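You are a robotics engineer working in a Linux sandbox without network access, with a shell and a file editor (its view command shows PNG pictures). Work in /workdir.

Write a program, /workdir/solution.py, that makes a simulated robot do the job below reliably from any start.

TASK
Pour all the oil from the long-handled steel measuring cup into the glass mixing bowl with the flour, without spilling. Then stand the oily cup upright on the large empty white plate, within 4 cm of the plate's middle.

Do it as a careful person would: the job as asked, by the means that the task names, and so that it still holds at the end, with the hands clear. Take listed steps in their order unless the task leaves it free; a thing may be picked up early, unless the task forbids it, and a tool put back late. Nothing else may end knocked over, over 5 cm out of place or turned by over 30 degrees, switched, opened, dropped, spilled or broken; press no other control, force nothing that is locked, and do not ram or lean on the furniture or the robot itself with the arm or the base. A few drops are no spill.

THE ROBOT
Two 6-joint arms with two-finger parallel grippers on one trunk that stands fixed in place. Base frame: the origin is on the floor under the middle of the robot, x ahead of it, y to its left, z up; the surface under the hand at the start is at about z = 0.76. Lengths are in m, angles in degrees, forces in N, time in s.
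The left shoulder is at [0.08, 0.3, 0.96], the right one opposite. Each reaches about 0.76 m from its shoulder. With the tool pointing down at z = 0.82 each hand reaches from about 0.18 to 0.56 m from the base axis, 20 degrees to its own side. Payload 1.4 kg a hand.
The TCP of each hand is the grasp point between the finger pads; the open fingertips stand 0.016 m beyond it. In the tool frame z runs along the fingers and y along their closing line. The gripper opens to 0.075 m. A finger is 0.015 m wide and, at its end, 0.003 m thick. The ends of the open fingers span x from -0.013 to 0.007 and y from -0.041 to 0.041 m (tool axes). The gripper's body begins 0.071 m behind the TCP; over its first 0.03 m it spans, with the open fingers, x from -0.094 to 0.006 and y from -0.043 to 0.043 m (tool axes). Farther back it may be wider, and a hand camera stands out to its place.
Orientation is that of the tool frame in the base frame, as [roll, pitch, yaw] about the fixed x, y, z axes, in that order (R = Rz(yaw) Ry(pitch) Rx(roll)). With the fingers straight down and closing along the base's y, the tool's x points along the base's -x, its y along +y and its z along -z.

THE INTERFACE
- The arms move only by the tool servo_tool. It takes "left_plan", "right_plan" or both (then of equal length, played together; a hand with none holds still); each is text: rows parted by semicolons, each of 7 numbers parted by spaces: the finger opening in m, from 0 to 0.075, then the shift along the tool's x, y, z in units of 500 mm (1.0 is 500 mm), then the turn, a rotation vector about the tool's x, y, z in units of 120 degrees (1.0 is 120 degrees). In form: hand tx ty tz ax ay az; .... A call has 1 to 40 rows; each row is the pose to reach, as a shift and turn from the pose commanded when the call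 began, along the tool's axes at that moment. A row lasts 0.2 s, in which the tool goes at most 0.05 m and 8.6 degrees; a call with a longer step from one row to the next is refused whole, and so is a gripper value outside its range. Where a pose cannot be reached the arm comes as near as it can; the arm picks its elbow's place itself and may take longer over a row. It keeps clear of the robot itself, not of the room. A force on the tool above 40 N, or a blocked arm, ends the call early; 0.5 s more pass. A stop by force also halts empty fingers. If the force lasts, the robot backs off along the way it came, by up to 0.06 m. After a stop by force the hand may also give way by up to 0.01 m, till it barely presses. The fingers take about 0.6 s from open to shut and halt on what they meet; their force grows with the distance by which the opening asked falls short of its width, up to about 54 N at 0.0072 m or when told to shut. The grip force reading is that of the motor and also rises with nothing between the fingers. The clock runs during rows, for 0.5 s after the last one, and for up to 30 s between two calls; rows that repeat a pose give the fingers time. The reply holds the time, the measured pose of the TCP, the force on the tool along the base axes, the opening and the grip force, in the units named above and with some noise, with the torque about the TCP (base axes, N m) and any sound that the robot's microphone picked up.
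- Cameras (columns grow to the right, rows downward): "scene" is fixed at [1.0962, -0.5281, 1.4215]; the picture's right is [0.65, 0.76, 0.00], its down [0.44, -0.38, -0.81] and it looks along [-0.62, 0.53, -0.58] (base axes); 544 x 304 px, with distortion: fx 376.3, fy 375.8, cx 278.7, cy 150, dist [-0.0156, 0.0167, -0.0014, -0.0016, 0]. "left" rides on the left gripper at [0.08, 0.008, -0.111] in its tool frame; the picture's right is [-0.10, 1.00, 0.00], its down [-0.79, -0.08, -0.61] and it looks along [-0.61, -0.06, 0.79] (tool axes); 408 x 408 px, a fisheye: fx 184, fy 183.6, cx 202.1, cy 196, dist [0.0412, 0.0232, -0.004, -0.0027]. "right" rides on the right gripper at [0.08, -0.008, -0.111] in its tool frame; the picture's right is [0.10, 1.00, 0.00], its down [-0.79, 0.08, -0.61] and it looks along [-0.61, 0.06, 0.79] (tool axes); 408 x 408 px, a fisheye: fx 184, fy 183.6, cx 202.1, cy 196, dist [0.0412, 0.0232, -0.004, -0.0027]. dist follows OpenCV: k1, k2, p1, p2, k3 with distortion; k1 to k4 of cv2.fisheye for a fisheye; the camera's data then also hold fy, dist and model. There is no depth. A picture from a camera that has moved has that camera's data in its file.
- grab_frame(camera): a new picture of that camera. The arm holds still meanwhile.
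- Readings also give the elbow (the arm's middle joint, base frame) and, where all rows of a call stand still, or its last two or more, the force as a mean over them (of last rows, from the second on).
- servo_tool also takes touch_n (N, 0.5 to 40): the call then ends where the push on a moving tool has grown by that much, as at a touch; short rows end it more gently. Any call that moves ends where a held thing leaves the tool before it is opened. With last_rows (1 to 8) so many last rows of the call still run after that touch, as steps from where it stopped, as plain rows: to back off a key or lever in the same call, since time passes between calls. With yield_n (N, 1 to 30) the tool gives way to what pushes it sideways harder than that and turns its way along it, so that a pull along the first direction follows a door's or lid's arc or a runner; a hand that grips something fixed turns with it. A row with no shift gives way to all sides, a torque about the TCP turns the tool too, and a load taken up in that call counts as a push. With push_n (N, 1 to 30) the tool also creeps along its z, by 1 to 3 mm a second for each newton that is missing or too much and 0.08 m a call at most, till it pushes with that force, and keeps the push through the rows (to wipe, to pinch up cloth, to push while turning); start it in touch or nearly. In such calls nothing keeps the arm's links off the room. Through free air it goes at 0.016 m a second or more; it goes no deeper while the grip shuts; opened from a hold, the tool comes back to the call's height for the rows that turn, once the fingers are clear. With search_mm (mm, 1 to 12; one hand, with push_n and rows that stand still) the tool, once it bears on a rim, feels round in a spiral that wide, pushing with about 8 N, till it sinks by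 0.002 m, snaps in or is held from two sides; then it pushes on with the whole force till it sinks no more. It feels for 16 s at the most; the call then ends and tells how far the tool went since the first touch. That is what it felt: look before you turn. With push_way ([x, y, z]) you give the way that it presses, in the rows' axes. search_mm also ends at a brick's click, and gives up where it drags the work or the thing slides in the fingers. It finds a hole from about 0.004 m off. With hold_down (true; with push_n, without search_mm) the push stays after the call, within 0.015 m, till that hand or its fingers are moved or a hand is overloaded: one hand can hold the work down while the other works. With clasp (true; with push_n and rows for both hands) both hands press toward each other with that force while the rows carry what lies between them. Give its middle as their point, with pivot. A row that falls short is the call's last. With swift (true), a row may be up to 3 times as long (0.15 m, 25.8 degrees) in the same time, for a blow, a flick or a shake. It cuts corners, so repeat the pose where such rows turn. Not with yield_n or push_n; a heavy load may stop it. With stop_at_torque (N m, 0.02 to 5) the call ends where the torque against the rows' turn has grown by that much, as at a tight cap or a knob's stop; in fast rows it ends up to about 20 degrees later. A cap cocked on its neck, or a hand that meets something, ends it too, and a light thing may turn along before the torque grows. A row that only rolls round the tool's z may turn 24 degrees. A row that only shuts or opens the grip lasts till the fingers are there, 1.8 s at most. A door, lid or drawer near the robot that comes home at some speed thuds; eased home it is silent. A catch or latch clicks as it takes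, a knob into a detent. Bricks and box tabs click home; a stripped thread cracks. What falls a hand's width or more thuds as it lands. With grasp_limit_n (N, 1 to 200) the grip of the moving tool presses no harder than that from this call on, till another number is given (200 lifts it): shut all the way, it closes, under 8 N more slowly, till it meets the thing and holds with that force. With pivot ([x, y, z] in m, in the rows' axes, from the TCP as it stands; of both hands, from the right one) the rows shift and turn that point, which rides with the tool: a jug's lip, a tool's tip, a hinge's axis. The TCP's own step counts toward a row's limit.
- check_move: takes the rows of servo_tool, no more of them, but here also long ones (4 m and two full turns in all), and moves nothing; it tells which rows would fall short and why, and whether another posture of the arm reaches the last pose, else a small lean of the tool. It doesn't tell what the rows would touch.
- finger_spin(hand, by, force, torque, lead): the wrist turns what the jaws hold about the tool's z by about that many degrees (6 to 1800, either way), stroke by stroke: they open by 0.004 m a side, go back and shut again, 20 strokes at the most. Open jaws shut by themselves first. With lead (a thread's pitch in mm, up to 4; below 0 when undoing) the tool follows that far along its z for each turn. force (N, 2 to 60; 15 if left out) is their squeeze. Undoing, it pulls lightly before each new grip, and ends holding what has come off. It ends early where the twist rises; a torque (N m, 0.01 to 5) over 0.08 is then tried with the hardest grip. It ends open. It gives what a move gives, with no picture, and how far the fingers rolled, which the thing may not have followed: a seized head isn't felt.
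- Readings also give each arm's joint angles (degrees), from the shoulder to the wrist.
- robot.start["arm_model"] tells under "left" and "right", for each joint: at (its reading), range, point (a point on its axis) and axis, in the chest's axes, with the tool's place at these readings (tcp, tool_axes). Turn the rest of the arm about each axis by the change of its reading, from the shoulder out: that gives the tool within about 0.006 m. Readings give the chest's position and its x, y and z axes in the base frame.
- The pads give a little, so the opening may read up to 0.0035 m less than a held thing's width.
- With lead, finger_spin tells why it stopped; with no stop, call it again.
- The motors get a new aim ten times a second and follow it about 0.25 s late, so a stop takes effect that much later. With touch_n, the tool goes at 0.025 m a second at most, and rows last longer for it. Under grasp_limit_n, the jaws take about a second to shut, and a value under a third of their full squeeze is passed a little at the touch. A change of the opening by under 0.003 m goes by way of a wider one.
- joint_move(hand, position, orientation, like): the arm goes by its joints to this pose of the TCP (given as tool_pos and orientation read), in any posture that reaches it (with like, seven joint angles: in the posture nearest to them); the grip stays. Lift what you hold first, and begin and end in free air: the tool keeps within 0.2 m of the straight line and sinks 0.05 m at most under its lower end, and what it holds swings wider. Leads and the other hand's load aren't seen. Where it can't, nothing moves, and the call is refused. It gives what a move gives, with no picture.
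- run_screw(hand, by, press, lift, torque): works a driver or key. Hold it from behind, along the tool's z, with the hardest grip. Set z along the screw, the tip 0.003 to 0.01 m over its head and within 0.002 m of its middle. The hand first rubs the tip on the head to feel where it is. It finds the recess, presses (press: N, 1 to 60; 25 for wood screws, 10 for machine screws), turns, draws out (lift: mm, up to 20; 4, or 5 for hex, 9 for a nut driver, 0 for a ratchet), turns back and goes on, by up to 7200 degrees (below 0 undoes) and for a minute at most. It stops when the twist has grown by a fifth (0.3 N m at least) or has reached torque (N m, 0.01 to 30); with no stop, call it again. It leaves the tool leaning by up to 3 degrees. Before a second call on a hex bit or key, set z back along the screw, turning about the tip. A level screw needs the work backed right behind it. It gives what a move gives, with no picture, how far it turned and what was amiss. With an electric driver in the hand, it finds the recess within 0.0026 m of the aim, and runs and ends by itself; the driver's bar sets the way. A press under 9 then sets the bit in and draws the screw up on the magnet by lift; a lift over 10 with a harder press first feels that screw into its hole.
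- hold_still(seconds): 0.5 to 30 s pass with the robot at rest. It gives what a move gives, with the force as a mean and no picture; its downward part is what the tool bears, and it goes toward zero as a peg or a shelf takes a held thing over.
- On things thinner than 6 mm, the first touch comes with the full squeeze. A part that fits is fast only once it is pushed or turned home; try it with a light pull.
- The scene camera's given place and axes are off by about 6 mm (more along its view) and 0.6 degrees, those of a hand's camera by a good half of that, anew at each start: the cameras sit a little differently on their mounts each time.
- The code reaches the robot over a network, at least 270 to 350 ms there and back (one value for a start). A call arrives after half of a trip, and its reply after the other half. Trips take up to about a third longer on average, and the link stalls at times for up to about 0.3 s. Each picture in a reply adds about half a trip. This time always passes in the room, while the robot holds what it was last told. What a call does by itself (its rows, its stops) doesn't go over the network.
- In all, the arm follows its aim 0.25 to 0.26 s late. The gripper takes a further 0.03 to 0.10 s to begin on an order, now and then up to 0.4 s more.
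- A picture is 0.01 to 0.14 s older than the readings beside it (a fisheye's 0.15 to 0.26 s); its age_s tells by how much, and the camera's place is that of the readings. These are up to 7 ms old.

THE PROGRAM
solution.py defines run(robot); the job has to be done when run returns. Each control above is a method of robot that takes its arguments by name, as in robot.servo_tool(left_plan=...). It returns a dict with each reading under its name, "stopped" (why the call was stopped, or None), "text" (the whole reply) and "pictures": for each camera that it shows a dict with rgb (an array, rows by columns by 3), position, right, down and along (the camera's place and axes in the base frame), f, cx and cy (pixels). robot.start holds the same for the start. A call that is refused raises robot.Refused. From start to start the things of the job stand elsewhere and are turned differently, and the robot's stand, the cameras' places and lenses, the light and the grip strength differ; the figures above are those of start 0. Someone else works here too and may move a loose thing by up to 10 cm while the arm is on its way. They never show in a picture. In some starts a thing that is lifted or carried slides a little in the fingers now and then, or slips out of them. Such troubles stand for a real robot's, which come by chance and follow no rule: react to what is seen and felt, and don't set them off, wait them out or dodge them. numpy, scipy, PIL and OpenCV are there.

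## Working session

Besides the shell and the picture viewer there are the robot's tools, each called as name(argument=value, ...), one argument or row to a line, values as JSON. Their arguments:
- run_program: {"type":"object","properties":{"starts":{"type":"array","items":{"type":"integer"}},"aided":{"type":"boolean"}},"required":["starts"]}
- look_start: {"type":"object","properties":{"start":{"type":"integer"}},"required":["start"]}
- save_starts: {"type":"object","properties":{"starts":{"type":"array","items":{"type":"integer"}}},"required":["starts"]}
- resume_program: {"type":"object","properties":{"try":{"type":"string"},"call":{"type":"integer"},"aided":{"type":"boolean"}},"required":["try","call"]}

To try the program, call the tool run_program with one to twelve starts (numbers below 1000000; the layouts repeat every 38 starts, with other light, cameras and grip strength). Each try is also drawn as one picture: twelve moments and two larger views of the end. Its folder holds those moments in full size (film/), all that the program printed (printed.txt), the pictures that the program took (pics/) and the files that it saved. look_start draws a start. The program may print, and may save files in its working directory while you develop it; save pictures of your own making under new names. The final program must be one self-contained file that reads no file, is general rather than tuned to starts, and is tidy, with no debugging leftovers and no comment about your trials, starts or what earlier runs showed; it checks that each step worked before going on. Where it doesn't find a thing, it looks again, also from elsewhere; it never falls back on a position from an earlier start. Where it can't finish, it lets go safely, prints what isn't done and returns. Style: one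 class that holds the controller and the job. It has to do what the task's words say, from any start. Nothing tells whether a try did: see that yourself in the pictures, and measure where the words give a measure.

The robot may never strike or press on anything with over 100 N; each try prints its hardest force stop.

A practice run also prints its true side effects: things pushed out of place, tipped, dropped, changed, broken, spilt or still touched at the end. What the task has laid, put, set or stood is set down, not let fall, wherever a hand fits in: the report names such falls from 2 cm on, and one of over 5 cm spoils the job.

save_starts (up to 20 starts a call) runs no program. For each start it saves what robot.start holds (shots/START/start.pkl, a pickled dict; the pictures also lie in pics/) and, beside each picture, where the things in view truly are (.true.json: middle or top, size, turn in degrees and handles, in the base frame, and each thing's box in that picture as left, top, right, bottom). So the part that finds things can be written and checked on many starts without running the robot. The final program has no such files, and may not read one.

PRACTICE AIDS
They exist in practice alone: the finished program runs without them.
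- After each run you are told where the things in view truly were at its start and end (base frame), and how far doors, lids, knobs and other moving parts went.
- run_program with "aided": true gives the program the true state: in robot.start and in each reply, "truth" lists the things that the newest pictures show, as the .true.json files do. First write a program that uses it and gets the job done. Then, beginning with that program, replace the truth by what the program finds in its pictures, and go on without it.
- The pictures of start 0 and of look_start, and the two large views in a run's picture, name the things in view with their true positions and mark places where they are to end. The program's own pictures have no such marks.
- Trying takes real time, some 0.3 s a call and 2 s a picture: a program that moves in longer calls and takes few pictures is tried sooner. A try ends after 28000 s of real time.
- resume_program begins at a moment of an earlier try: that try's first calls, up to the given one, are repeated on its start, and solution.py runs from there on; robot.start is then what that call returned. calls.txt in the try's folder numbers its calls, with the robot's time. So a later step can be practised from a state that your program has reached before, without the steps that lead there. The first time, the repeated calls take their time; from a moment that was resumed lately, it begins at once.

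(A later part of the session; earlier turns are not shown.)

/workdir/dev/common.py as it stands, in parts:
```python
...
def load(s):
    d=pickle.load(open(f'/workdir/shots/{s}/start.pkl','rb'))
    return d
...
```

```bash
cd /workdir; cat dev/p_arm.py; cat dev/t_plan.py; cat dev/common.py; cat dev/lib.py; cat solution.py
```

```text
# ---------------------------------------------------------------- the arms

SIDES = ("left", "right")
BASE = {"left": np.array([0.06, 0.3, 0.96]), "right": np.array([0.06, -0.3, 0.96])}
SHOULDER_OUT, UPPER_ARM, FOREARM, WRIST = 0.02, 0.264, 0.2522, 0.074
FOREARM_RISE = 13.76
TCP_FROM_WRIST = np.array([0.044, 0.0, 0.1663])
FINGERS_AHEAD = np.array([[0.0, 0.0, 1.0], [0.0, 1.0, 0.0], [-1.0, 0.0, 0.0]])
JOINT_LOW = np.array([-120.0, -88.0, -88.0, -88.0, -88.0, -118.0])
JOINT_HIGH = np.array([120.0, 118.0, 85.0, 88.0, 88.0, 118.0])

# Balls (x, y, z, radius) that cover the hand, in the tool's frame, and the cup, in its own.
FINGER_BALLS = np.array([[x, side * y, z, r] for side in (-1, 1) for x, y, z, r in
                         ((-0.003, 0.022, 0.008, 0.009), (-0.012, 0.026, -0.022, 0.018))])
PALM_BALLS = np.array([[x, side * y, z, r] for side in (-1, 1) for x, y, z, r in
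                       ((-0.03, 0.03, -0.056, 0.028), (-0.018, 0.022, -0.086, 0.028), (-0.07, 0.022, -0.086, 0.028))]
                      + [[-0.044, 0, -0.125, 0.036], [0.035, 0, -0.115, 0.012], [0.085, 0, -0.117, 0.017]])
HAND_BALLS = np.vstack([FINGER_BALLS, PALM_BALLS])
HANDLE_BALLS = np.array([[x, 0, 0, 0.009] for x in np.linspace(0.046, HANDLE_END - 0.007, 6)])
CUP_BALLS = np.vstack([[[*(radius * heading(angle)[:2]), z, 0.002] for angle in range(0, 360, 45) for radius, z in
                        ((CUP_RADIUS, 0.0), (CUP_FOOT_RADIUS, 0.002 - CUP_HEIGHT))], HANDLE_BALLS])


def aim(yaw, tilt):
    """Tool orientation with the fingers leaning from straight down toward a yaw and closing level."""
    return turn("z", yaw) @ turn("y", 90.0 - np.asarray(tilt)) @ FINGERS_AHEAD


def joints_for(side, pose):
    """Joint angles for a tool pose, elbow up, and how much farther (m) the arm could stretch."""
    wrist = pose[..., :3, 3] - pose[..., :3, :3] @ TCP_FROM_WRIST - BASE[side]
    swing = bearing(wrist)
    hand = turn("z", -swing) @ pose[..., :3, :3] @ FINGERS_AHEAD.T
    pitch = np.arctan2(-hand[..., 2, 0], hand[..., 0, 0])
    yaw = np.degrees(np.arcsin(np.clip(hand[..., 1, 0], -1, 1)))
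    roll = np.degrees(np.arctan2(-hand[..., 1, 2], hand[..., 1, 1]))
    out = np.hypot(wrist[..., 0], wrist[..., 1]) - SHOULDER_OUT - WRIST * np.cos(pitch)
    rise = wrist[..., 2] + WRIST * np.sin(pitch)
    span = np.hypot(out, rise)
    at_shoulder = np.arccos(np.clip((UPPER_ARM ** 2 + span ** 2 - FOREARM ** 2) / (2 * UPPER_ARM * span), -1, 1))
    at_elbow = np.arccos(np.clip((UPPER_ARM ** 2 + FOREARM ** 2 - span ** 2) / (2 * UPPER_ARM * FOREARM), -1, 1))
    shoulder = 90 - np.degrees(np.arctan2(rise, out) + at_shoulder)
    elbow = 90 + FOREARM_RISE - np.degrees(at_elbow)
    joints = np.stack([swing, shoulder, elbow, np.degrees(pitch) - shoulder - elbow, yaw, roll], -1)
    return joints, UPPER_ARM + FOREARM - span


def arm_at(side, joints):
    """Tool pose at these joint angles, and the places of the shoulder, the elbow and the two wrist joints."""
    swing, shoulder, elbow, pitch, yaw, roll = np.moveaxis(joints, -1, 0)
    plane = turn("z", swing)
    points = [BASE[side] + SHOULDER_OUT * plane[..., 0]]
    for length, dip in ((UPPER_ARM, shoulder - 90), (FOREARM, shoulder + elbow - FOREARM_RISE),
                        (WRIST, shoulder + elbow + pitch)):
        points.append(points[-1] + length * (plane @ turn("y", dip))[..., 0])
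    rotation = plane @ turn("y", shoulder + elbow + pitch) @ turn("z", yaw) @ turn("x", roll) @ FINGERS_AHEAD
    return frame(points[-1] + rotation @ TCP_FROM_WRIST, rotation), np.stack(points, -2)


def link_balls(side, joints, per_link):
    """Middles and radii of balls along the arm's links."""
    points = arm_at(side, joints)[1]
    shares = np.linspace(0, 1, per_link + 1)[1:, None]
    middles = [points[..., k, None, :] * (1 - shares) + points[..., k + 1, None, :] * shares for k in range(3)]
    return np.concatenate(middles, -2), np.repeat([0.04, 0.04, 0.05], per_link)


def gap(middles, radii, posts):
    """Least distance from balls to upright cylinders (x, y, radius, top)."""
    least = np.inf
    for x, y, radius, top in posts:
        beside, above = np.hypot(middles[..., 0] - x, middles[..., 1] - y) - radius, middles[..., 2] - top
        distance = np.where((beside > 0) & (above > 0), np.hypot(beside, above), np.maximum(beside, above))
        least = np.minimum(least, (distance - radii).min(-1))
    return least


def ease(side, poses, posts, grip=None):
    """How comfortably the arm takes tool poses: under 0 it must not try, 1 is ample.

    The measure is the tightest of spare reach, spare joint travel and clearance from the posts and the table,
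    for the arm, the hand and the cup if it is held in this grip.
    """
    joints, spare = joints_for(side, poses)
    travel = np.minimum(joints - JOINT_LOW, JOINT_HIGH - joints).min(-1)
    low = [post for post in posts if post[3] < RIM] + [(0.0, 0.0, 10.0, TABLE)]
    tall = [post for post in posts if post[3] >= RIM]
    parts = [link_balls(side, joints, 2), (place(poses, HAND_BALLS[:, :3]), HAND_BALLS[:, 3])]
    terms = [(spare - 0.004) / 0.03, (travel - 5) / 12] + [(gap(*part, low) - 0.008) / 0.025 for part in parts]
    if grip is not None:
        parts.append((place(poses @ np.linalg.inv(grip), CUP_BALLS[:, :3]), CUP_BALLS[:, 3]))
    terms += [(gap(*part, [post]) - 0.005) / (0.06 if post[3] > BOWL_TOP else 0.012) for part in parts for post in tall]
    return np.minimum(np.min(np.broadcast_arrays(*terms), 0), 1.0)


def sweep(side, start, goal, lift=0.0, pull=0.0):
    """A path (as a function of its share, 0 to 1) that swings round the arm's base, bowed up and inward."""
    swings = [bearing(pose[:3, 3] - BASE[side]) for pose in (start, goal)]
    pivots = [frame(BASE[side], turn("z", swing)) for swing in swings]
    straight = line(*(np.linalg.inv(pivot) @ pose for pivot, pose in zip(pivots, (start, goal))))

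    def path(shares):
        bow = frame(np.sin(np.pi * shares)[:, None] * [-pull, 0, lift])
        return frame(BASE[side], turn("z", swings[0] + shares * (swings[1] - swings[0]))) @ bow @ straight(shares)
    return path


def line(start, goal):
    """The straight path between two poses, as a function of its share."""
    twist = Rotation.from_matrix(goal[:3, :3] @ start[:3, :3].T).as_rotvec()

    def path(shares):
        return frame(start[:3, 3] + shares[:, None] * (goal[:3, 3] - start[:3, 3]),
                     Rotation.from_rotvec(shares[:, None] * twist).as_matrix() @ start[:3, :3])
    return path


def shifted(pose, shift):
    return frame(shift) @ pose


# ---------------------------------------------------------------- ways to hold, pour and set down

TILTS = np.arange(26.0, 59.0, 4.0)
POUR_HEIGHT, POUR_ROLL = BOWL_TOP + 0.08, 108.0
CARRY_HEIGHT = POUR_HEIGHT + 0.005
PAST_MIDDLE = 0.02
LIFT_CLEAR = 0.035


def handle_grip(tilt):
    """Tool pose in the cup's frame that pinches the handle by its edges, coming from its end."""
    return frame([0.08, 0.0, -0.003], aim(180.0, tilt))


def rim_grip(yaw, tilt, hand):
    """Tool pose in the cup's frame that pinches its wall, to the tool's left (hand 1) or right (-1) of its middle."""
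    return frame((CUP_RADIUS - 0.002) * heading(yaw + 90.0 * hand) - 0.004 * UP, aim(yaw, tilt))


def standing(xy, yaw, rim=RIM):
    """Pose of the upright cup."""
    return frame(at_height(xy, rim), turn("z", yaw))


def pick_ease(side, tool, posts, lift):
    """Ease of coming down to a tool pose and of lifting from it."""
    return np.minimum(ease(side, tool, posts), ease(side, shifted(tool, lift * UP), posts))


def best_pour(side, grip, bowl, posts):
    """(ease, upright cup pose over the bowl, signed roll about the handle) of the best way to pour."""
    homeward = bearing(BASE[side][:2] - bowl)
    options = np.array(list(itertools.product(homeward + np.arange(-40, 41, 10), (-1, 1), (-8, 0),
                                              (-0.015, 0.0, 0.015, 0.03), (-0.02, 0.0, 0.02))))
    yaw, way, pitch, along, across = options.T
    aside = across + way * 0.012
    middle = at_height(bowl, POUR_HEIGHT) + along[:, None] * heading(yaw) + aside[:, None] * heading(yaw + 90)
    upright = frame(middle, turn("z", yaw) @ turn("y", -pitch))
    rolls = frame(np.zeros(3), turn("x", way[:, None] * np.linspace(0, POUR_ROLL, 5)))
    values = ease(side, upright[:, None] @ rolls @ grip, posts, grip).min(1)
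    best = np.argmax(values - (np.hypot(along, across) / 0.06) ** 2 - np.abs(pitch) / 80)
    return values[best], upright[best], way[best] * POUR_ROLL


def best_stand(side, grip, plate, posts):
    """(ease, cup pose) of the best way to stand the cup on the plate, with cup and handle astride its middle."""
    aside = np.arange(-60, 61, 10)
    yaws = bearing(BASE[side][:2] - plate) + aside
    cups = standing(plate - PAST_MIDDLE * heading(yaws)[:, :2], yaws, PLATE_FLOOR + CUP_HEIGHT)
    values = pick_ease(side, cups @ grip, posts, 0.07)
    best = np.argmax(values - np.abs(aside) / 600)
    return values[best], cups[best]


def handle_ease(side, cups, posts, afterwards):
    """For cup poses and each tilt, the ease of taking the handle and of all that follows in that grip."""
    tools = cups[..., None, :, :] @ handle_grip(TILTS)
    return np.minimum(pick_ease(side, tools, posts, 0.07), afterwards)


def best_shift(side, cup, spots, worth, yaws, posts):
    """(score, rim grip, new cup pose) of the best way to set the cup down elsewhere by its rim.

    worth tells for each spot and each of the yaws how good a place that is.
    """
    cup_yaw = bearing(cup[:3, 0])
    outward = bearing(cup[:3, 3] - BASE[side]) - cup_yaw
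    targets = standing(spots[:, None], yaws)
    bother = 1.5 * np.linalg.norm(spots - cup[:2, 3], axis=1)[:, None] + np.abs(wrap(yaws - cup_yaw)) / 600
    best = (-np.inf, None, None)
    for aside, tilt, hand in itertools.product(range(-70, 71, 10), TILTS[2::2], (-1, 1)):
        grip = rim_grip(outward + aside, tilt, hand)
        apart = np.linalg.norm(place(grip, HAND_BALLS[:, :3])[:, None] - HANDLE_BALLS[:, :3], axis=-1)
        if (apart - HAND_BALLS[:, 3:] - HANDLE_BALLS[:, 3]).min() < 0.012:
            continue
        taking = pick_ease(side, cup @ grip, posts, LIFT_CLEAR + 0.015)
        if taking < 0:
            continue
        moving = np.minimum(taking, pick_ease(side, targets @ grip, posts, LIFT_CLEAR + 0.015))
        scores = np.where(moving < 0, -np.inf, np.minimum(worth, 0.7) + np.minimum(moving, 0.5) - bother - tilt / 200)
        choice = np.unravel_index(np.argmax(scores), scores.shape)
        if scores[choice] > best[0]:
            best = (scores[choice], grip, targets[choice])
    return best


import time,sys
exec(open('p_head.py').read()+open('p_scene.py').read()+open('p_arm.py').read())
from common import *
np.set_printoptions(precision=2,suppress=True,linewidth=200)
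d=load(7)
for h in SIDES:
    P=frame(d[h+'_tool_pos'],Rotation.from_euler('xyz',d[h+'_orientation'],degrees=True).as_matrix())@frame([0,0,0],turn('z',40)@turn('x',20))
    q,sp=joints_for(h,P); print(q,sp,np.abs(arm_at(h,q)[0]-P).max())
for s in [int(a) for a in sys.argv[1:]] or range(38):
    t0=time.time()
    c=named(s,'measuring cup'); C=np.array(c['centre'])-.0435*heading(c['yaw']); cup=standing(C,c['yaw'])
    g=lambda n:np.array(named(s,n)['centre'][:2]) if named(s,n) else np.array([.9,.07])
    bowl,plate=g('glass mixing bowl'),g('side plate')
    posts=[(*bowl,BOWL_RADIUS,BOWL_TOP),(*plate,PLATE_RADIUS,PLATE_TOP),(*g('plate'),DISH_RADIUS,DISH_TOP),(*g('oil bottle'),BOTTLE_RADIUS,BOTTLE_TOP)]
    aft={};out=f'{s}'
    for h in SIDES:
        po=[best_pour(h,handle_grip(t),bowl,posts) for t in TILTS]; st=[best_stand(h,handle_grip(t),plate,posts) for t in TILTS]
        aft[h]=np.minimum([p[0] for p in po],[p[0] for p in st]); v=handle_ease(h,cup,posts,aft[h]); k=np.argmax(aft[h]) if v.max()<0 else v.argmax()
        if aft[h].max()>0: out+=f' | {h} v {v.max():.2f} tilt {TILTS[k]:.0f} pour {po[k][0]:.2f} off {(po[k][1][:2,3]-bowl)*100} yaw {bearing(po[k][1][:3,0]):.0f} p {po[k][1][2,0]:.1f} {po[k][2]:.0f} st {st[k][0]:.2f}'
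    for it in range(3):
        if max(handle_ease(h,cup,posts,aft[h]).max() for h in SIDES)>0.1: break
        spots=cup[:2,3]+np.array([(x,y) for x in np.arange(-.12,.031,.03) for y in np.arange(-.09,.1,.03)])
        spots=spots[gap(at_height(spots,TABLE)[:,None],np.array([CUP_RADIUS+.02]),posts)>0]; yaws=np.arange(-180,180,10.)
        worth=np.max([handle_ease(h,standing(spots[:,None],yaws),posts,aft[h]).max(-1) for h in SIDES],0)
        b=max([(*best_shift(h,cup,spots,worth,yaws,posts),h) for h in SIDES],key=lambda b:b[0])
        if b[1] is None: out+=' NO SHIFT'; break
        tool=cup@b[1]
        out+=f'\n     shift {b[3]} {b[0]:.2f} az {bearing(tool[:3,2]):.0f} tilt {np.degrees(np.arccos(-tool[2,2])):.0f} by {(b[2][:2,3]-cup[:2,3])*100} yaw {bearing(cup[:3,0]):.0f}->{bearing(b[2][:3,0]):.0f} take {pick_ease(b[3],tool,posts,.05):.2f} put {pick_ease(b[3],b[2]@b[1],posts,.05):.2f}'; cup=b[2]
        out+=f' then {max(handle_ease(h,cup,posts,aft[h]).max() for h in SIDES):.2f}'
    print(out,f'{time.time()-t0:.1f}s')
import pickle, json, numpy as np, cv2, glob, os
def load(s):
    d=pickle.load(open(f'/workdir/shots/{s}/start.pkl','rb'))
    return d
def truth(s,cam=None):
    out={}
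    L=[]
    for c in (['scene','left','right'] if cam is None else [cam]):
        for t in json.load(open(f'/workdir/shots/{s}/pics/000_{c}.true.json'))['things']:
            k=(t['name'],tuple(t['centre']))
            if k not in out: out[k]=t; L.append(t)
    return L
def named(s,n):
    for t in truth(s):
        if t['name']==n: return t
import numpy as np, pickle, cv2
from scipy.spatial.transform import Rotation as Ro
np.set_printoptions(precision=4,suppress=True,linewidth=200)
def rx(a): c,s=np.cos(a),np.sin(a); return np.array([[1,0,0],[0,c,-s],[0,s,c]])
def ry(a): c,s=np.cos(a),np.sin(a); return np.array([[c,0,s],[0,1,0],[-s,0,c]])
def rz(a): c,s=np.cos(a),np.sin(a); return np.array([[c,-s,0],[s,c,0],[0,0,1]])
R0=np.array([[0,0,1.],[0,1,0],[-1,0,0]])
def tool(az,tilt): return rz(np.radians(az))@ry(np.radians(90-tilt))@R0
class B:
    def __init__(s,robot):
        s.r=robot; s.last=robot.start; s.log=[('start',robot.start)]
        s.cmd={h:s.pose(h) for h in ('left','right')}; s.open={h:s.last[h+'_opening'] for h in ('left','right')}
        s.truth={}; s.note(robot.start)
    def note(s,o):
        for t in o.get('truth',[]): s.truth[t['name']]=t
    def pose(s,h): return np.array(s.last[h+'_tool_pos']),Ro.from_euler('xyz',s.last[h+'_orientation'],degrees=True).as_matrix()
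    def path(s,h,poses,g=None,tag='',**kw):
        if g is not None: s.open[h]=g
        for k in range(0,len(poses),40):
            p0,r0=s.cmd[h]; rows=[]
            for p,R in poses[k:k+40]:
                rows.append(' '.join('%.5f'%v for v in [min(s.open[h],.075),*(r0.T@(p-p0)/.5),*(Ro.from_matrix(r0.T@R).as_rotvec(degrees=True)/120)]))
            o=s.r.servo_tool(**{h+'_plan':';'.join(rows)},**kw); s.last={**s.last,**o}; s.note(o); s.log.append((tag,o))
            s.cmd[h]=poses[k:k+40][-1]
            pm,Rm=s.pose(h)
            print(tag,'t',o['time_s'],'pos',pm,'err mm',np.round((pm-s.cmd[h][0])*1e3,1),'deg',np.round(Ro.from_matrix(Rm@s.cmd[h][1].T).as_rotvec(degrees=True),1),'F',o[h+'_wrist_force'],'open',o[h+'_opening'],o[h+'_grasp_force'],o['stopped'],list(o.get('pictures',{})))
            if o['stopped']:
                print(o['text']); s.cmd[h]=s.pose(h); break
        return o
    def move(s,h,p,R=None,g=None,v=.03,w=6,hold=1,**kw):
        p0,r0=s.cmd[h]; R=r0 if R is None else R; p=np.array(p,float)
        rv=Ro.from_matrix(R@r0.T).as_rotvec()
        n=max(1,int(np.ceil(max(np.linalg.norm(p-p0)/v,np.degrees(np.linalg.norm(rv))/w))))
        P=[(p0+(p-p0)*i/n,Ro.from_rotvec(rv*i/n).as_matrix()@r0) for i in range(1,n+1)]
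        return s.path(h,P+[P[-1]]*hold,g,**kw)
    def goto(s,h,p,R,it=2,**kw):
        s.move(h,p,R,**kw)
        for _ in range(it):
            pm,Rm=s.pose(h); pc,Rc=s.cmd[h]
            s.move(h,pc+p-pm,R@Rm.T@Rc,tag='  fix')
            print('     residual',(s.pose(h)[0]-p)*1e3)
    def look(s,c,tag=''):
        o=s.r.grab_frame(camera=c); s.note(o); s.log.append((tag,{**s.last,**o})); return o
    def save(s): pickle.dump(s.log,open('log.pkl','wb'))
    def cup(s):
        c=s.truth['measuring cup'];u=np.array([np.cos(np.radians(c['yaw'])),np.sin(np.radians(c['yaw'])),0])
        C=np.array(c['centre'])-0.0435*u;C[2]=0.81
        return C,u,c['yaw']
import numpy as np, pickle, cv2
from scipy.spatial.transform import Rotation as Ro
np.set_printoptions(precision=4,suppress=True,linewidth=200)
def rx(a): c,s=np.cos(a),np.sin(a); return np.array([[1,0,0],[0,c,-s],[0,s,c]])
def ry(a): c,s=np.cos(a),np.sin(a); return np.array([[c,0,s],[0,1,0],[-s,0,c]])
def rz(a): c,s=np.cos(a),np.sin(a); return np.array([[c,-s,0],[s,c,0],[0,0,1]])
R0=np.array([[0,0,1.],[0,1,0],[-1,0,0]])
def tool(az,tilt): return rz(np.radians(az))@ry(np.radians(90-tilt))@R0
class B:
    def __init__(s,robot):
        s.r=robot; s.last=robot.start; s.log=[('start',robot.start)]
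        s.cmd={h:s.pose(h) for h in ('left','right')}; s.open={h:s.last[h+'_opening'] for h in ('left','right')}
        s.truth={}; s.note(robot.start)
    def note(s,o):
        for t in o.get('truth',[]): s.truth[t['name']]=t
    def pose(s,h): return np.array(s.last[h+'_tool_pos']),Ro.from_euler('xyz',s.last[h+'_orientation'],degrees=True).as_matrix()
    def path(s,h,poses,g=None,tag='',**kw):
        if g is not None: s.open[h]=g
        for k in range(0,len(poses),40):
            p0,r0=s.cmd[h]; rows=[]
            for p,R in poses[k:k+40]:
                rows.append(' '.join('%.5f'%v for v in [min(s.open[h],.075),*(r0.T@(p-p0)/.5),*(Ro.from_matrix(r0.T@R).as_rotvec(degrees=True)/120)]))
            o=s.r.servo_tool(**{h+'_plan':';'.join(rows)},**kw); s.last={**s.last,**o}; s.note(o); s.log.append((tag,o))
            s.cmd[h]=poses[k:k+40][-1]
            pm,Rm=s.pose(h)
            print(tag,'t',o['time_s'],'pos',pm,'err mm',np.round((pm-s.cmd[h][0])*1e3,1),'deg',np.round(Ro.from_matrix(Rm@s.cmd[h][1].T).as_rotvec(degrees=True),1),'F',o[h+'_wrist_force'],'open',o[h+'_opening'],o[h+'_grasp_force'],o['stopped'],list(o.get('pictures',{})))
            if o['stopped']:
                print(o['text']); s.cmd[h]=s.pose(h); break
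        return o
    def move(s,h,p,R=None,g=None,v=.03,w=6,hold=1,**kw):
        p0,r0=s.cmd[h]; R=r0 if R is None else R; p=np.array(p,float)
        rv=Ro.from_matrix(R@r0.T).as_rotvec()
        n=max(1,int(np.ceil(max(np.linalg.norm(p-p0)/v,np.degrees(np.linalg.norm(rv))/w))))
        P=[(p0+(p-p0)*i/n,Ro.from_rotvec(rv*i/n).as_matrix()@r0) for i in range(1,n+1)]
        return s.path(h,P+[P[-1]]*hold,g,**kw)
    def goto(s,h,p,R,it=2,**kw):
        s.move(h,p,R,**kw)
        for _ in range(it):
            pm,Rm=s.pose(h); pc,Rc=s.cmd[h]
            s.move(h,pc+p-pm,R@Rm.T@Rc,tag='  fix')
            print('     residual',(s.pose(h)[0]-p)*1e3)
    def look(s,c,tag=''):
        o=s.r.grab_frame(camera=c); s.note(o); s.log.append((tag,{**s.last,**o})); return o
    def save(s): pickle.dump(s.log,open('log.pkl','wb'))
    def cup(s):
        c=s.truth['measuring cup'];u=np.array([np.cos(np.radians(c['yaw'])),np.sin(np.radians(c['yaw'])),0])
        C=np.array(c['centre'])-0.0435*u;C[2]=0.81
        return C,u,c['yaw']
def run(robot):
    b=B(robot); h='left'
    def both(t):
        b.look(h,t); b.look('scene',t); c=b.truth['measuring cup']; print('   TRUE',t,c['centre'],c['yaw'],c['tilt'],c['handles'])
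    try:
        C,u,yaw=b.cup()
        b.move('right',b.cmd['right'][0]+[0,0,.06],tag='r up')
        b.move(h,b.cmd[h][0]+[0,0,.08],tag='up')
        rad=np.degrees(np.arctan2(C[1]-.3,C[0]-.06)); dist=np.hypot(C[1]-.3,C[0]-.06)
        az=rad-(10 if dist>.68 else 30); tilt=57 if dist>.68 else 50
        R=tool(az,tilt); n=-rz(np.radians(az))[:,1]
        G=C+.036*n+[0,0,0.0]; f=rz(np.radians(az))[:,0]
        b.move(h,G-0.06*f+[0,0,.10],R,g=.04,tag='pre'); both('pre')
        b.goto(h,G-.01*f+[0,0,.04],R,tag='pre2',it=1); both('pre2')
        b.goto(h,G,R,tag='at',v=.01,it=1); both('at')
        b.move(h,b.cmd[h][0],g=0.0,hold=4,tag='shut')
        both('shut')
        Rc0=rz(np.radians(yaw)); Rg=Rc0.T@R; pg=Rc0.T@(G-C)
        def hand(c,yaw):
            Rc=rz(np.radians(yaw)); return c+Rc@pg,Rc@Rg
        b.goto(h,*hand(C+[0,0,.02]-.01*f,yaw),v=.01,it=1,tag='lift'); both('lift')
        C2=C-rz(np.radians(rad))[:,0]*max(0,dist-.62)
        for k in (1,2,3):
            b.goto(h,*hand(C+(C2-C)*min(1,k/2)+[0,0,.02],yaw+k*(45 if dist>.68 else 70)/3),v=.01,w=4,it=1,tag='turn')
        both('turned')
        for k in range(8):
            b.move(h,b.cmd[h][0]-[0,0,.006],tag='down',hold=2); b.look(h,'down');c=b.truth['measuring cup'];print('     ',c['centre'],c['tilt'],c['foot_top_z'],b.last['left_torque'])
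        b.move(h,b.cmd[h][0],g=0.035,hold=4,tag='open'); both('open')
        b.move(h,b.cmd[h][0]+[0,0,.07],v=.015,tag='back')
        both('end')
        b.move(h,[.45,.12,1.05],tool(0,45),g=0.075,tag='show')
        b.move('right',b.cmd['right'][0]+[0,0,.05],tool(0,20),tag='r')
        b.move('right',[.40,-.12,1.08],tool(60,50),tag='r')
        b.look('right','show'); b.look('scene','show');b.look('left','show')
        b.move(h,[.45,.12,1.05],tool(0,45),g=0.016,hold=4,tag='show')
        b.look('right','show'); b.look('scene','show');b.look('left','show')
    finally: b.save()
```

```bash
cd /workdir; ls runs/*/pics | head -120; cat runs/004_start7/printed.txt | cut -c1-220 | head -80; cat dev/t_scene.py; cat shots/7/pics/000_scene.true.json | head -c 3000
```

```text
runs/003_start7/pics:
000_left.json
000_left.png
000_right.json
000_right.png
000_scene.json
000_scene.png
007_left.json
007_left.png
008_scene.json
008_scene.png
012_left.json
012_left.png
013_scene.json
013_scene.png
017_left.json
017_left.png
018_scene.json
018_scene.png
020_left.json
020_left.png
021_scene.json
021_scene.png
023_left.json
023_left.png
024_scene.json
024_scene.png
027_left.json
027_left.png
028_scene.json
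028_scene.png
033_left.json
033_left.png
034_scene.json
034_scene.png

runs/004_start7/pics:
000_left.json
000_left.png
000_right.json
000_right.png
000_scene.json
000_scene.png
006_left.json
006_left.png
007_scene.json
007_scene.png
008_right.json
008_right.png
010_left.json
010_left.png
015_left.json
015_left.png
016_scene.json
016_scene.png
017_right.json
017_right.png
020_left.json
020_left.png
021_scene.json
021_scene.png
022_right.json
022_right.png
026_left.json
026_left.png
027_scene.json
027_scene.png
028_right.json
028_right.png
031_left.json
031_left.png
033_scene.json
033_scene.png
034_right.json
034_right.png
037_left.json
037_left.png
038_scene.json
038_scene.png
039_right.json
039_right.png
042_left.json
042_left.png
043_scene.json
043_scene.png
044_right.json
044_right.png
047_left.json
047_left.png
048_scene.json
048_scene.png
049_right.json
049_right.png
052_left.json
052_left.png
053_scene.json
053_scene.png
054_right.json
054_right.png
057_left.json
057_left.png
058_scene.json
058_scene.png
059_right.json
059_right.png
062_left.json
062_left.png
063_scene.json
063_scene.png
064_right.json
064_right.png
067_left.json
067_left.png
068_scene.json
068_scene.png
069_right.json
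069_right.png
074_left.json
074_left.png
075_scene.json
r up t 1.1 pos [ 0.4959 -0.3023  0.9312] err mm [-1.1 -1.4 -6.5] deg [-0.  -0.2 -0.2] F [11.0, -0.2, 3.2] open 0.0751 0.1 None []
r park t 3.1 pos [ 0.4802 -0.3593  1.049 ] err mm [  0.2   0.7 -11. ] deg [-0.1  0.3 -0.3] F [2.1, -0.3, 0.4] open 0.0751 0.0 None []
up t 4.7 pos [0.3976 0.2992 0.9588] err mm [-1.8 -0.2 -5.1] deg [ 0.   0.9 -0.1] F [-0.3, -0.5, -2.0] open 0.075 0.0 None []
pre t 8.1 pos [0.5359 0.1018 0.9465] err mm [0.3 1.4 7.2] deg [ 0.2 -0.4  0.9] F [0.4, 0.6, 1.7] open 0.075 0.0 None []
   TRUE pre [0.606, 0.03, 0.786] 135.0 0 [[0.572, 0.064, 0.81]]
pre2 t 11.2 pos [0.5592 0.0797 0.8409] err mm [1.3 1.6 6.3] deg [ 0.  -0.7  0. ] F [-0.2, 1.8, 1.5] open 0.075 0.1 None []
at t 13.5 pos [0.5789 0.0584 0.8138] err mm [-1.3  2.6  3.8] deg [ 0.  -0.4 -0.2] F [-5.0, 2.4, 1.1] open 0.075 0.0 None []
  fix t 14.7 pos [0.5815 0.0551 0.8114] err mm [0.  1.9 5.2] deg [-0.2 -0.4 -0.2] F [-4.7, 3.0, 0.7] open 0.075 0.1 None []
     residual [ 1.3094 -0.7094  1.4   ]
shut t 16.9 pos [0.5813 0.0546 0.8108] err mm [-0.2  1.4  4.6] deg [-0.2 -0.4 -0.1] F [-4.3, 1.1, 0.3] open 0.017 57.0 None []
   TRUE shut [0.611, 0.034, 0.786] 136.0 1 [[0.576, 0.068, 0.81]]
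lift t 21.1 pos [0.5721 0.0592 0.9059] err mm [ -8.1   3.4 -24.1] deg [1.2 3.4 0.1] F [0.5, 0.8, -3.8] open 0.017 57.5 None []
  fix t 22.2 pos [0.5797 0.0566 0.9276] err mm [ -8.6   4.2 -26.5] deg [1.7 4.1 0.3] F [0.1, -0.2, -3.7] open 0.017 56.6 None []
     residual [-0.4906  0.7906 -2.4   ]
   TRUE lift [0.609, 0.036, 0.9] 136.0 1 [[0.574, 0.07, 0.924]]
over t 28.2 pos [ 0.4857 -0.1844  0.9166] err mm [-4.9  4.8 -8.4] deg [ 1.4  1.3 -0.7] F [-6.4, 7.2, -3.5] open 0.017 57.0 None []
  fix t 29.4 pos [ 0.4913 -0.1886  0.9217] err mm [ -4.2   5.4 -11.7] deg [ 1.8  1.7 -0.6] F [-3.7, 4.9, -1.7] open 0.017 57.1 None []
     residual [ 0.6938  0.6226 -3.3   ]
   TRUE over [0.528, -0.201, 0.893] 142.0 3 [[0.489, -0.172, 0.918]]
roll30 t 33.7 pos [ 0.4874 -0.1799  0.8989] err mm [ -6.5   5.3 -26.1] deg [3.5 2.3 0.2] F [7.1, -7.2, -0.4] open 0.017 56.8 None []
  fix t 34.9 pos [ 0.4937 -0.1853  0.9199] err mm [ -6.7   5.1 -31.2] deg [ 3.6  3.  -0. ] F [1.0, -0.9, -2.8] open 0.017 56.8 None []
     residual [-0.1959 -0.1367 -5.1   ]
   TRUE roll30 [0.525, -0.207, 0.89] 144.0 28 [[0.493, -0.169, 0.912]]
roll50 t 38.6 pos [ 0.4948 -0.1758  0.9144] err mm [ -4.6   2.6 -10.6] deg [2.1 1.5 0.4] F [2.6, -2.5, -0.6] open 0.0168 56.8 None []
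  fix t 39.9 pos [ 0.4986 -0.1783  0.9219] err mm [ -5.4   2.7 -13.7] deg [2.2 1.9 0.5] F [5.4, -4.8, -1.3] open 0.0168 56.4 None []
     residual [-0.7775  0.0993 -3.1   ]
   TRUE roll50 [0.529, -0.205, 0.895] 145.0 48 [[0.5, -0.163, 0.913]]
roll65 t 43.2 pos [ 0.5025 -0.1717  0.9217] err mm [-2.3  0.  -3.3] deg [1.3 0.9 0.5] F [0.5, -0.9, 0.5] open 0.0167 57.1 None []
  fix t 44.4 pos [ 0.503  -0.1704  0.9217] err mm [-4.1  1.4 -6.6] deg [1.8 1.4 0.4] F [-3.9, 2.8, 1.2] open 0.0167 56.6 None []
     residual [-1.7837  1.3283 -3.3   ]
   TRUE roll65 [0.534, -0.202, 0.898] 145.0 63 [[0.507, -0.157, 0.912]]
roll80 t 47.8 pos [ 0.5088 -0.1661  0.9234] err mm [-2.1 -1.9 -1.6] deg [1.1 0.7 0.1] F [-1.3, 0.1, 0.6] open 0.0167 57.2 None []
  fix t 49.0 pos [ 0.5103 -0.1638  0.9224] err mm [-2.7 -1.5 -4.2] deg [1.4 1.1 0. ] F [-2.9, 0.9, 0.0] open 0.0166 56.8 None []
     residual [-0.5972  0.3846 -2.6   ]
   TRUE roll80 [0.543, -0.198, 0.903] 145.0 78 [[0.517, -0.152, 0.911]]
roll95 t 52.3 pos [ 0.5143 -0.1572  0.9197] err mm [-3.  -0.9 -5.3] deg [ 1.1  1.3 -0.1] F [-6.7, 4.7, 2.5] open 0.0166 57.1 None []
  fix t 53.5 pos [ 0.5174 -0.1568  0.9235] err mm [-2.9 -1.4 -6.8] deg [ 1.1  1.3 -0.2] F [-5.5, 3.9, 1.5] open 0.0166 56.9 None []
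     residual [ 0.0988 -0.5176 -1.5   ]
   TRUE roll95 [0.553, -0.194, 0.909] 145.0 94 [[0.527, -0.146, 0.911]]
roll110 t 57.0 pos [ 0.5208 -0.1506  0.9205] err mm [-2.8 -2.  -4.5] deg [ 1.2  1.  -0.6] F [-3.6, 2.3, 1.4] open 0.0165 57.0 None []
  fix t 58.3 pos [ 0.5239 -0.1493  0.9257] err mm [-2.4 -2.8 -3.8] deg [ 1.   1.1 -0.4] F [-2.8, 1.5, 0.8] open 0.0165 57.0 None []
     residual [ 0.3406 -0.7398  0.7   ]
   TRUE roll110 [0.562, -0.187, 0.915] 145.0 109 [[0.535, -0.14, 0.912]]
roll120 t 60.8 pos [ 0.524  -0.1491  0.9206] err mm [-3.4 -5.3 -4.4] deg [ 8.  -5.2  0.6] F [0.1, 0.3, -1.5] open 0.0165 57.0 None []
  fix t 61.8 pos [ 0.5248 -0.1495  0.9211] err mm [ -6.1 -11.1  -8.3] deg [ 15.8 -10.4   1.6] F [2.9, -2.1, -2.4] open 0.0165 57.0 None []
     residual [-2.6385 -5.7265 -3.9   ]
   TRUE roll120 [0.564, -0.186, 0.909] 146.0 109 [[0.536, -0.139, 0.907]]
   TRUE drain [0.564, -0.185, 0.909] 146.0 109 [[0.536, -0.139, 0.906]]
back t 72.1 pos [ 0.5057 -0.168   0.8928] err mm [ -5.2  -3.8 -32.2] deg [16.4 -9.3  2.4] F [6.7, -4.0, -5.0] open 0.0165 57.2 None []
back t 74.5 pos [ 0.4933 -0.1862  0.9006] err mm [ -3.1  -4.1 -24.4] deg [ 15.3 -10.5   2.5] F [-3.3, 2.9, -1.4] open 0.0165 57.2 None []
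back t 77.0 pos [ 0.4948 -0.1958  0.9189] err mm [ 4.2 -6.6 -6.1] deg [ 13.1 -12.    3.6] F [-0.5, 4.1, 1.7] open 0.0165 57.4 None []
   TRUE back [0.537, -0.202, 0.895] 144.0 21 [[0.492, -0.18, 0.916]]
plate t 82.2 pos [0.5632 0.2128 1.0193] err mm [-35.3 -19.7  94.3] deg [15.2 -9.9  2.2] F [2.5, -1.6, -1.6] open 0.0165 56.9 None []
  fix t 84.0 pos [0.6121 0.2565 0.9513] err mm [-21.6   4.4 120.6] deg [ 15.3 -11.    2.4] F [-5.8, -0.5, -1.6] open 0.0165 57.4 None []
     residual [13.6336 24.0334 26.3   ]
   TRUE plate [0.651, 0.252, 0.926] 174.0 2 [[0.601, 0.257, 0.949]]
plate low t 87.2 pos [0.5779 0.2332 0.9477] err mm [-20.6   0.7  97.7] deg [14.9 -9.2  2.2] F [4.4, -0.4, -0.6] open 0.0165 56.5 None []
  fix t 89.0 pos [0.6157 0.2571 0.8689] err mm [ -3.3  25.4 116.6] deg [ 15.5 -10.8   2.5] F [-4.9, -0.4, 1.0] open 0.0165 56.1 None []
     residual [17.2336 24.6334 18.9   ]
   TRUE low [0.654, 0.252, 0.844] 174.0 3 [[0.605, 0.257, 0.867]]
down t 91.7 pos [0.6158 0.2578 0.864 ] err mm [ -3.2  26.1 116.7] deg [ 15.4 -10.5   2.3] F [-1.9, -1.5, 0.9] open 0.0165 57.1 None []
      [0.654, 0.253, 0.839] 3 [0.809, 0.869] [0.03, 0.06, 0.03]
down t 93.5 pos [0.6165 0.2583 0.8599] err mm [ -2.5  26.6 117.6] deg [ 15.3 -10.4   2.3] F [-2.2, -0.4, 0.9] open 0.0165 57.4 None []
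      [0.654, 0.253, 0.835] 3 [0.806, 0.865] [0.06, 0.1, 0.0]
down t 95.3 pos [0.6173 0.2599 0.8549] err mm [ -1.7  28.2 117.6] deg [ 15.3 -10.4   2.5] F [-2.8, -0.4, -0.2] open 0.0165 56.4 None []
      [0.655, 0.255, 0.83] 3 [0.801, 0.86] [0.06, 0.07, 0.06]
down t 97.2 pos [0.6186 0.2602 0.8512] err mm [ -0.4  28.5 118.9] deg [ 15.2 -10.6   2.5] F [-1.3, -0.1, 0.6] open 0.0165 56.9 None []
      [0.657, 0.255, 0.827] 3 [0.797, 0.857] [0.04, 0.09, 0.03]
down t 99.0 pos [0.6195 0.2617 0.8462] err mm [  0.5  30.  118.9] deg [ 15.1 -10.5   2.5] F [-0.6, -0.6, 1.1] open 0.0165 57.3 None []
      [0.657, 0.256, 0.822] 3 [0.792, 0.851] [0.03, 0.14, 0.03]
down t 100.8 pos [0.6204 0.263  0.8409] err mm [  1.4  31.3 118.6] deg [ 15.1 -10.4   2.6] F [-0.9, -0.9, 1.0] open 0.0165 57.0 None []
      [0.658, 0.258, 0.817] 3 [0.787, 0.846] [0.01, 0.09, 0.04]
down t 102.7 pos [0.621  0.2653 0.8364] err mm [  2.   33.6 119.1] deg [ 15.  -10.4   2.7] F [-2.3, 0.0, 1.1] open 0.0165 56.8 None []
      [0.659, 0.26, 0.812] 2 [0.782, 0.841] [0.03, 0.14, 0.08]
down t 104.5 pos [0.6217 0.267  0.8318] err mm [  2.7  35.3 119.5] deg [ 15.  -10.4   2.8] F [-1.9, -1.2, 1.4] open 0.0165 56.7 None []
      [0.66, 0.262, 0.807] 2 [0.778, 0.837] [0.0, 0.12, 0.07]
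down t 106.4 pos [0.6232 0.2683 0.8283] err mm [  4.2  36.6 121. ] deg [ 14.9 -10.7   2.8] F [-1.3, -1.3, 1.1] open 0.0165 57.3 None []
      [0.661, 0.263, 0.804] 3 [0.774, 0.834] [-0.02, 0.09, 0.1]
down t 108.2 pos [0.6238 0.2688 0.8248] err mm [  4.8  37.1 122.5] deg [ 14.9 -10.7   2.7] F [-1.8, 0.2, 1.0] open 0.0165 57.3 None []
      [0.662, 0.263, 0.8] 3 [0.77, 0.831] [0.01, 0.08, 0.06]
import sys,time
exec(open('p_head.py').read()+open('p_scene.py').read())
from common import *
np.set_printoptions(precision=1,suppress=True,linewidth=200)
def two(score,r=.06):
    c=np.unravel_index(np.argmax(score),score.shape); return score[c],score[np.linalg.norm(GRID-GRID[c],axis=-1)>r].max()
S=[int(os.path.basename(p)) for p in glob.glob('../shots/*')]; S.sort()
E={};
for s in S:
    p=load(s)['pictures']['scene']; out=f'{s:3d}'; t0=time.time()
    c=named(s,'measuring cup'); C=np.array(c['centre'])-.0435*heading(c['yaw'])
    for n,sc,T in [('plate',plate_score(p),named(s,'side plate')),('dish',dish_score(p),named(s,'plate')),('flour',flour_score(p),named(s,'glass mixing bowl')),('cap',cap_score(p),named(s,'oil bottle')),('cup',mouth_score(p,RIM),dict(centre=C))]:
        xy=peak(sc,-1); a,b=two(sc); e=(xy-T['centre'][:2])*1e3 if T else np.zeros(2)
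        E.setdefault(n,[]).append([*e,a,b,s])
    yaws=np.arange(-180,180,1.5); h=handle_score(p,at_height(xy,RIM),yaws); k=h.argmax()
    E.setdefault('yaw',[]).append([wrap(yaws[k]-c['yaw']),0,h[k],h[np.abs(wrap(yaws-yaws[k]))>20].max(),s])
print(time.time()-t0)
P=np.array(E['plate'])
for n,v in E.items():
    v=np.array(v); d=v[:,:2]-(P[:,:2] if n not in('plate','yaw') else 0)
    print(n,'mean',v[:,:2].mean(0),'sd',v[:,:2].std(0),'max',np.abs(v[:,:2]).max(0),'rel sd',d.std(0),np.abs(d).max(0))
    print('   lowest',[(int(r[4]),round(float(r[2]),2),round(float(r[3]),2)) for r in v[np.argsort(v[:,2])[:5]]],'rival',[(int(r[4]),round(float(r[2]),2),round(float(r[3]),2)) for r in v[np.argsort(v[:,2]-v[:,3])[:5]]])
    print('   worst',[(int(r[4]),r[:2].round().tolist()) for r in v[np.argsort(-np.hypot(*d.T))[:5]]])
for n,z in (('flour',FLOUR_LEVEL),('dish',DISH_TOP),('cup',RIM),('cap',BOTTLE_TOP)):
    A=[];b=[]
    for r,pl in zip(E[n],E['plate']):
        s=int(r[4]); 
        if s%38==1 or np.hypot(r[0]-pl[0],r[1]-pl[1])>30: continue
        c=load(s)['pictures']['scene']['position']; T=np.array(named(s,{'flour':'glass mixing bowl','dish':'plate','cup':'measuring cup','cap':'oil bottle'}[n])['centre'])
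        d=(T[:2]-c[:2])/(c[2]-z)
        A+=[[d[0],1,0],[d[1],0,1]]; b+=[r[0],r[1]]
    print(n,np.linalg.lstsq(np.array(A),np.array(b),rcond=None)[0])
{"time_s": 0.0, "things": [{"name": "measuring cup", "centre": [0.606, 0.03, 0.786], "size": [0.165, 0.078, 0.052], "yaw": 135.0, "tilt": 0, "foot_top_z": [0.76, 0.812], "handles": [[0.572, 0.064, 0.81]], "box": [271, 193, 317, 244]}, {"name": "glass mixing bowl", "centre": [0.596, -0.218, 0.805], "size": [0.202, 0.199, 0.089], "yaw": 135.0, "tilt": 0, "foot_top_z": [0.761, 0.85], "box": [154, 178, 239, 247]}, {"name": "side plate", "centre": [0.658, 0.225, 0.77], "size": [0.2, 0.197, 0.02], "yaw": 134.0, "tilt": 0, "foot_top_z": [0.76, 0.78], "box": [337, 200, 419, 257]}, {"name": "oil bottle", "centre": [0.431, -0.222, 0.868], "size": [0.084, 0.084, 0.214], "yaw": 135.0, "tilt": 0, "foot_top_z": [0.761, 0.975], "box": [180, 131, 217, 180]}, {"name": "bottle cap", "centre": [0.431, -0.222, 0.97], "size": [0.075, 0.075, 0.024], "yaw": 135.0, "tilt": 0, "foot_top_z": [0.958, 0.982], "box": [180, 117, 209, 138]}, {"name": "striped place mat", "centre": [0.556, -0.456, 0.761], "size": [0.455, 0.31, 0.001], "yaw": 135.0, "tilt": 0, "foot_top_z": [0.76, 0.761], "box": [4, 175, 178, 301]}, {"name": "plate", "centre": [0.476, -0.065, 0.776], "size": [0.169, 0.169, 0.03], "yaw": 135.0, "tilt": 0, "foot_top_z": [0.761, 0.791], "box": [229, 170, 287, 208]}, {"name": "striped place mat", "centre": [0.294, -0.17, 0.761], "size": [0.455, 0.31, 0.001], "yaw": -137.0, "tilt": 0, "foot_top_z": [0.76, 0.761], "box": [164, 133, 289, 184]}, {"name": "egg", "centre": [0.719, -0.16, 0.783], "size": [0.045, 0.058, 0.045], "yaw": 139.0, "tilt": 18, "foot_top_z": [0.75, 0.816], "box": [212, 249, 235, 269]}, {"name": "food cover", "centre": [0.599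, -0.577, 0.84], "size": [0.322, 0.44, 0.157], "yaw": 128.0, "tilt": 0, "foot_top_z": [0.761, 0.919], "handles": [[0.599, -0.577, 0.91]], "box": [-2, 161, 149, 308]}, {"name": "measuring spoon", "centre": [0.778, -0.207, 0.771], "size": [0.134, 0.042, 0.02], "yaw": -4.0, "tilt": 0, "foot_top_z": [0.761, 0.781], "box": [192, 259, 213, 308]}, {"name": "fried meat patty", "centre": [0.681, -0.525, 0.773], "size": [0.076, 0.047, 0.02], "yaw": -120.0, "tilt": 15, "foot_top_z": [0.756, 0.79], "box": [45, 253, 76, 275]}, {"name": "saucer", "centre": [0.681, -0.524, 0.775], "size": [0.154, 0.15, 0.027], "yaw": 135.0, "tilt": 0, "foot_top_z": [0.761, 0.788], "box": [18, 234, 97, 290]}, {"name": "striped place mat", "centre": [0.826, -0.254, 0.761], "size": [0.455, 0.31, 0.001], "yaw": 135.0, "tilt": 0, "foot_top_z": [0.76, 0.761], "box": [85, 234, 279, 308]}, {"name": "whisk", "centre": [0.826, -0.252, 0.779], "size": [0.269, 0.061, 0.057], "yaw": -146.0, "tilt": 15, "foot_top_z": [0.733, 0.826], "box": [137, 258, 181, 308]}, {"name": "striped place mat", "centre": [0.338, -0.643, 0.761], "size": [0.455, 0.31, 0.002], "yaw": 135.0, "tilt": 0, "foot_top_z": [0.76, 0.763], "box": [-2, 143, 134, 232]}]}
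```

View /workdir/runs/004_start7/film.png

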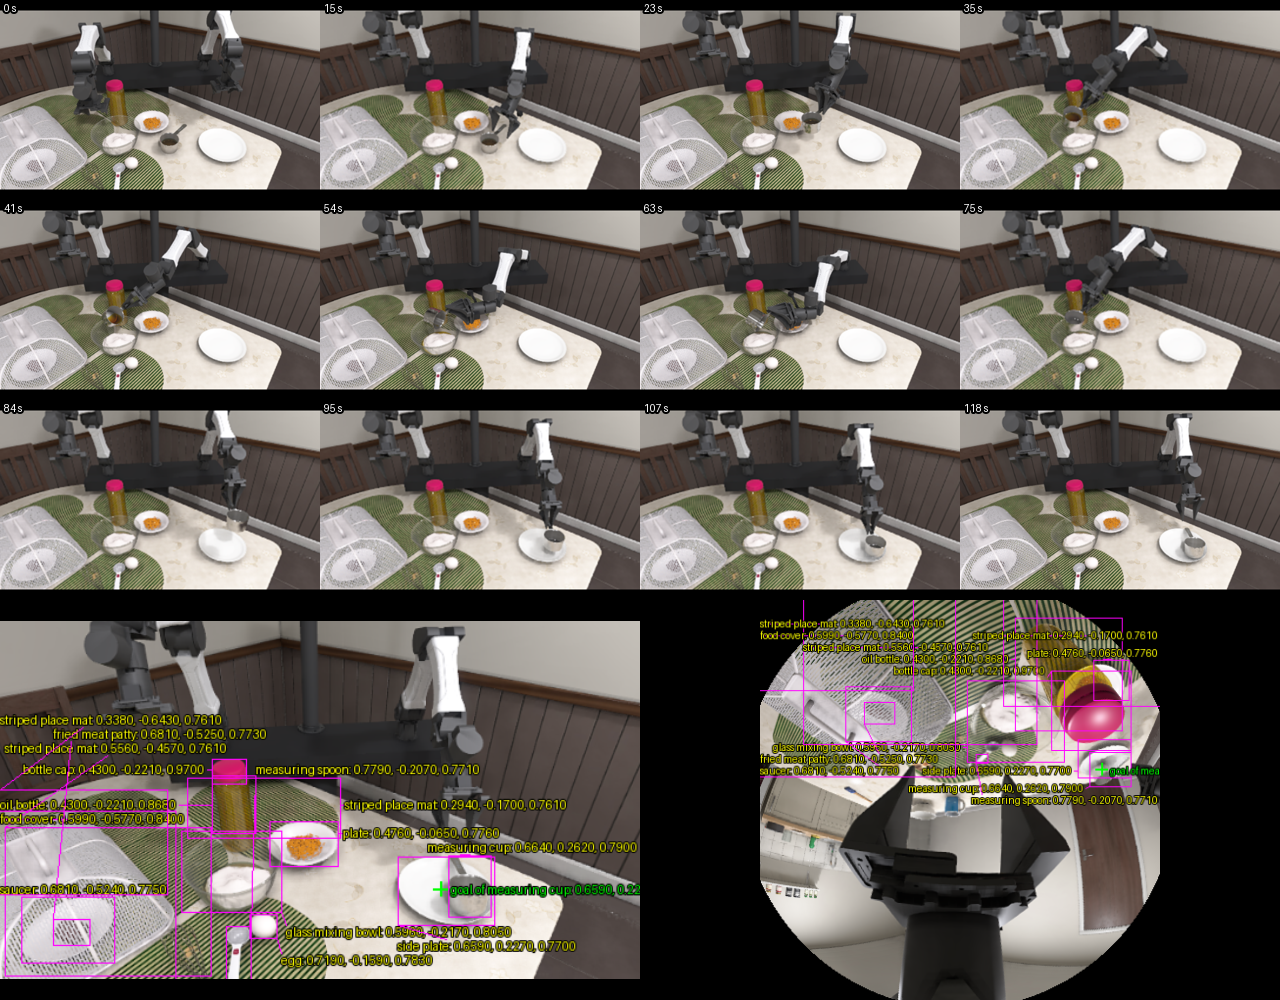

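```bash
cd /workdir; python3 -c "
import cv2,numpy as np
fs=['runs/004_start7/pics/006_left.png','runs/004_start7/pics/010_left.png','runs/004_start7/pics/015_left.png','runs/004_start7/pics/020_left.png','runs/004_start7/pics/026_left.png','runs/004_start7/pics/037_left.png','runs/004_start7/pics/057_left.png','runs/004_start7/pics/067_left.png']
import glob
fs+=sorted(glob.glob('runs/005_start0/pics/*_left.png'))[1:5]
I=[cv2.imread(f) for f in fs]
cv2.imwrite('out/a.png',np.vstack([np.hstack(I[k:k+4]) for k in (0,4,8)]))
"; cat runs/004_start7/pics/006_left.json; python3 -c "
import pickle
d=pickle.load(open('/workdir/shots/7/start.pkl','rb'))
print(d.keys()); print(d['text'][:1500]); print({k:v for k,v in d['pictures']['left'].items() if k!='rgb'})"
```

```text
{"position": [0.4433, 0.2029, 0.9508], "right": [0.7356, 0.672, 0.0852], "down": [-0.0603, -0.0604, 0.9963], "along": [0.6748, -0.7381, -0.004], "f": 184.0, "cx": 202.1, "cy": 196.0, "fy": 183.6, "dist": [0.0412, 0.0232, -0.004, -0.0027], "model": "fisheye", "age_s": 0.163}dict_keys(['stopped', 'text', 'time_s', 'left_tool_pos', 'left_orientation', 'left_wrist_force', 'left_torque', 'left_opening', 'left_grasp_force', 'left_joint angles', 'left_elbow', 'right_tool_pos', 'right_orientation', 'right_wrist_force', 'right_torque', 'right_opening', 'right_grasp_force', 'right_joint angles', 'right_elbow', 'chest position', 'chest axes', 'pictures', 'arm_model'])
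time_s: 0.0
left_tool_pos: [0.3994, 0.2994, 0.8839]
left_orientation: [179.6, 0.5, 179.5]
left_wrist_force: [0.2, -1.2, 0.1]
left_torque: [0.05, -0.01, -0.01]
left_opening: 0.075
left_grasp_force: 0.1
left_joint angles: [0.3, 26.8, 0.0, 93.2, 59.4, 90.4, -0.2]
left_elbow: [0.1982, 0.2977, 1.1967]
right_tool_pos: [0.497, -0.3009, 0.8777]
right_orientation: [179.6, 0.3, -179.9]
right_wrist_force: [-0.3, -0.5, 0.2]
right_torque: [0.0, 0.04, 0.04]
right_opening: 0.0751
right_grasp_force: 0.1
right_joint angles: [-0.2, 51.9, 0.0, 53.0, 74.9, 89.6, -0.3]
right_elbow: [0.2893, -0.3018, 1.1231]
chest position: [0.0001, -0.0001, 0.9601]
chest axes: [[1.0, 0.0, 0.0], [0.0, 1.0, 0.0], [0.0, 0.0, 1.0]]
{'position': array([0.318 , 0.3077, 0.9937]), 'right': array([0.1068, 0.9942, 0.0088]), 'down': array([ 0.7804, -0.0893,  0.6188]), 'along': array([ 0.6161, -0.0593, -0.7855]), 'f': 184.0, 'cx': 202.1, 'cy': 196.0, 'fy': 183.6, 'dist': array([ 0.0412,  0.0232, -0.004 , -0.0027]), 'model': 'fisheye', 'age_s': 0.186}
```

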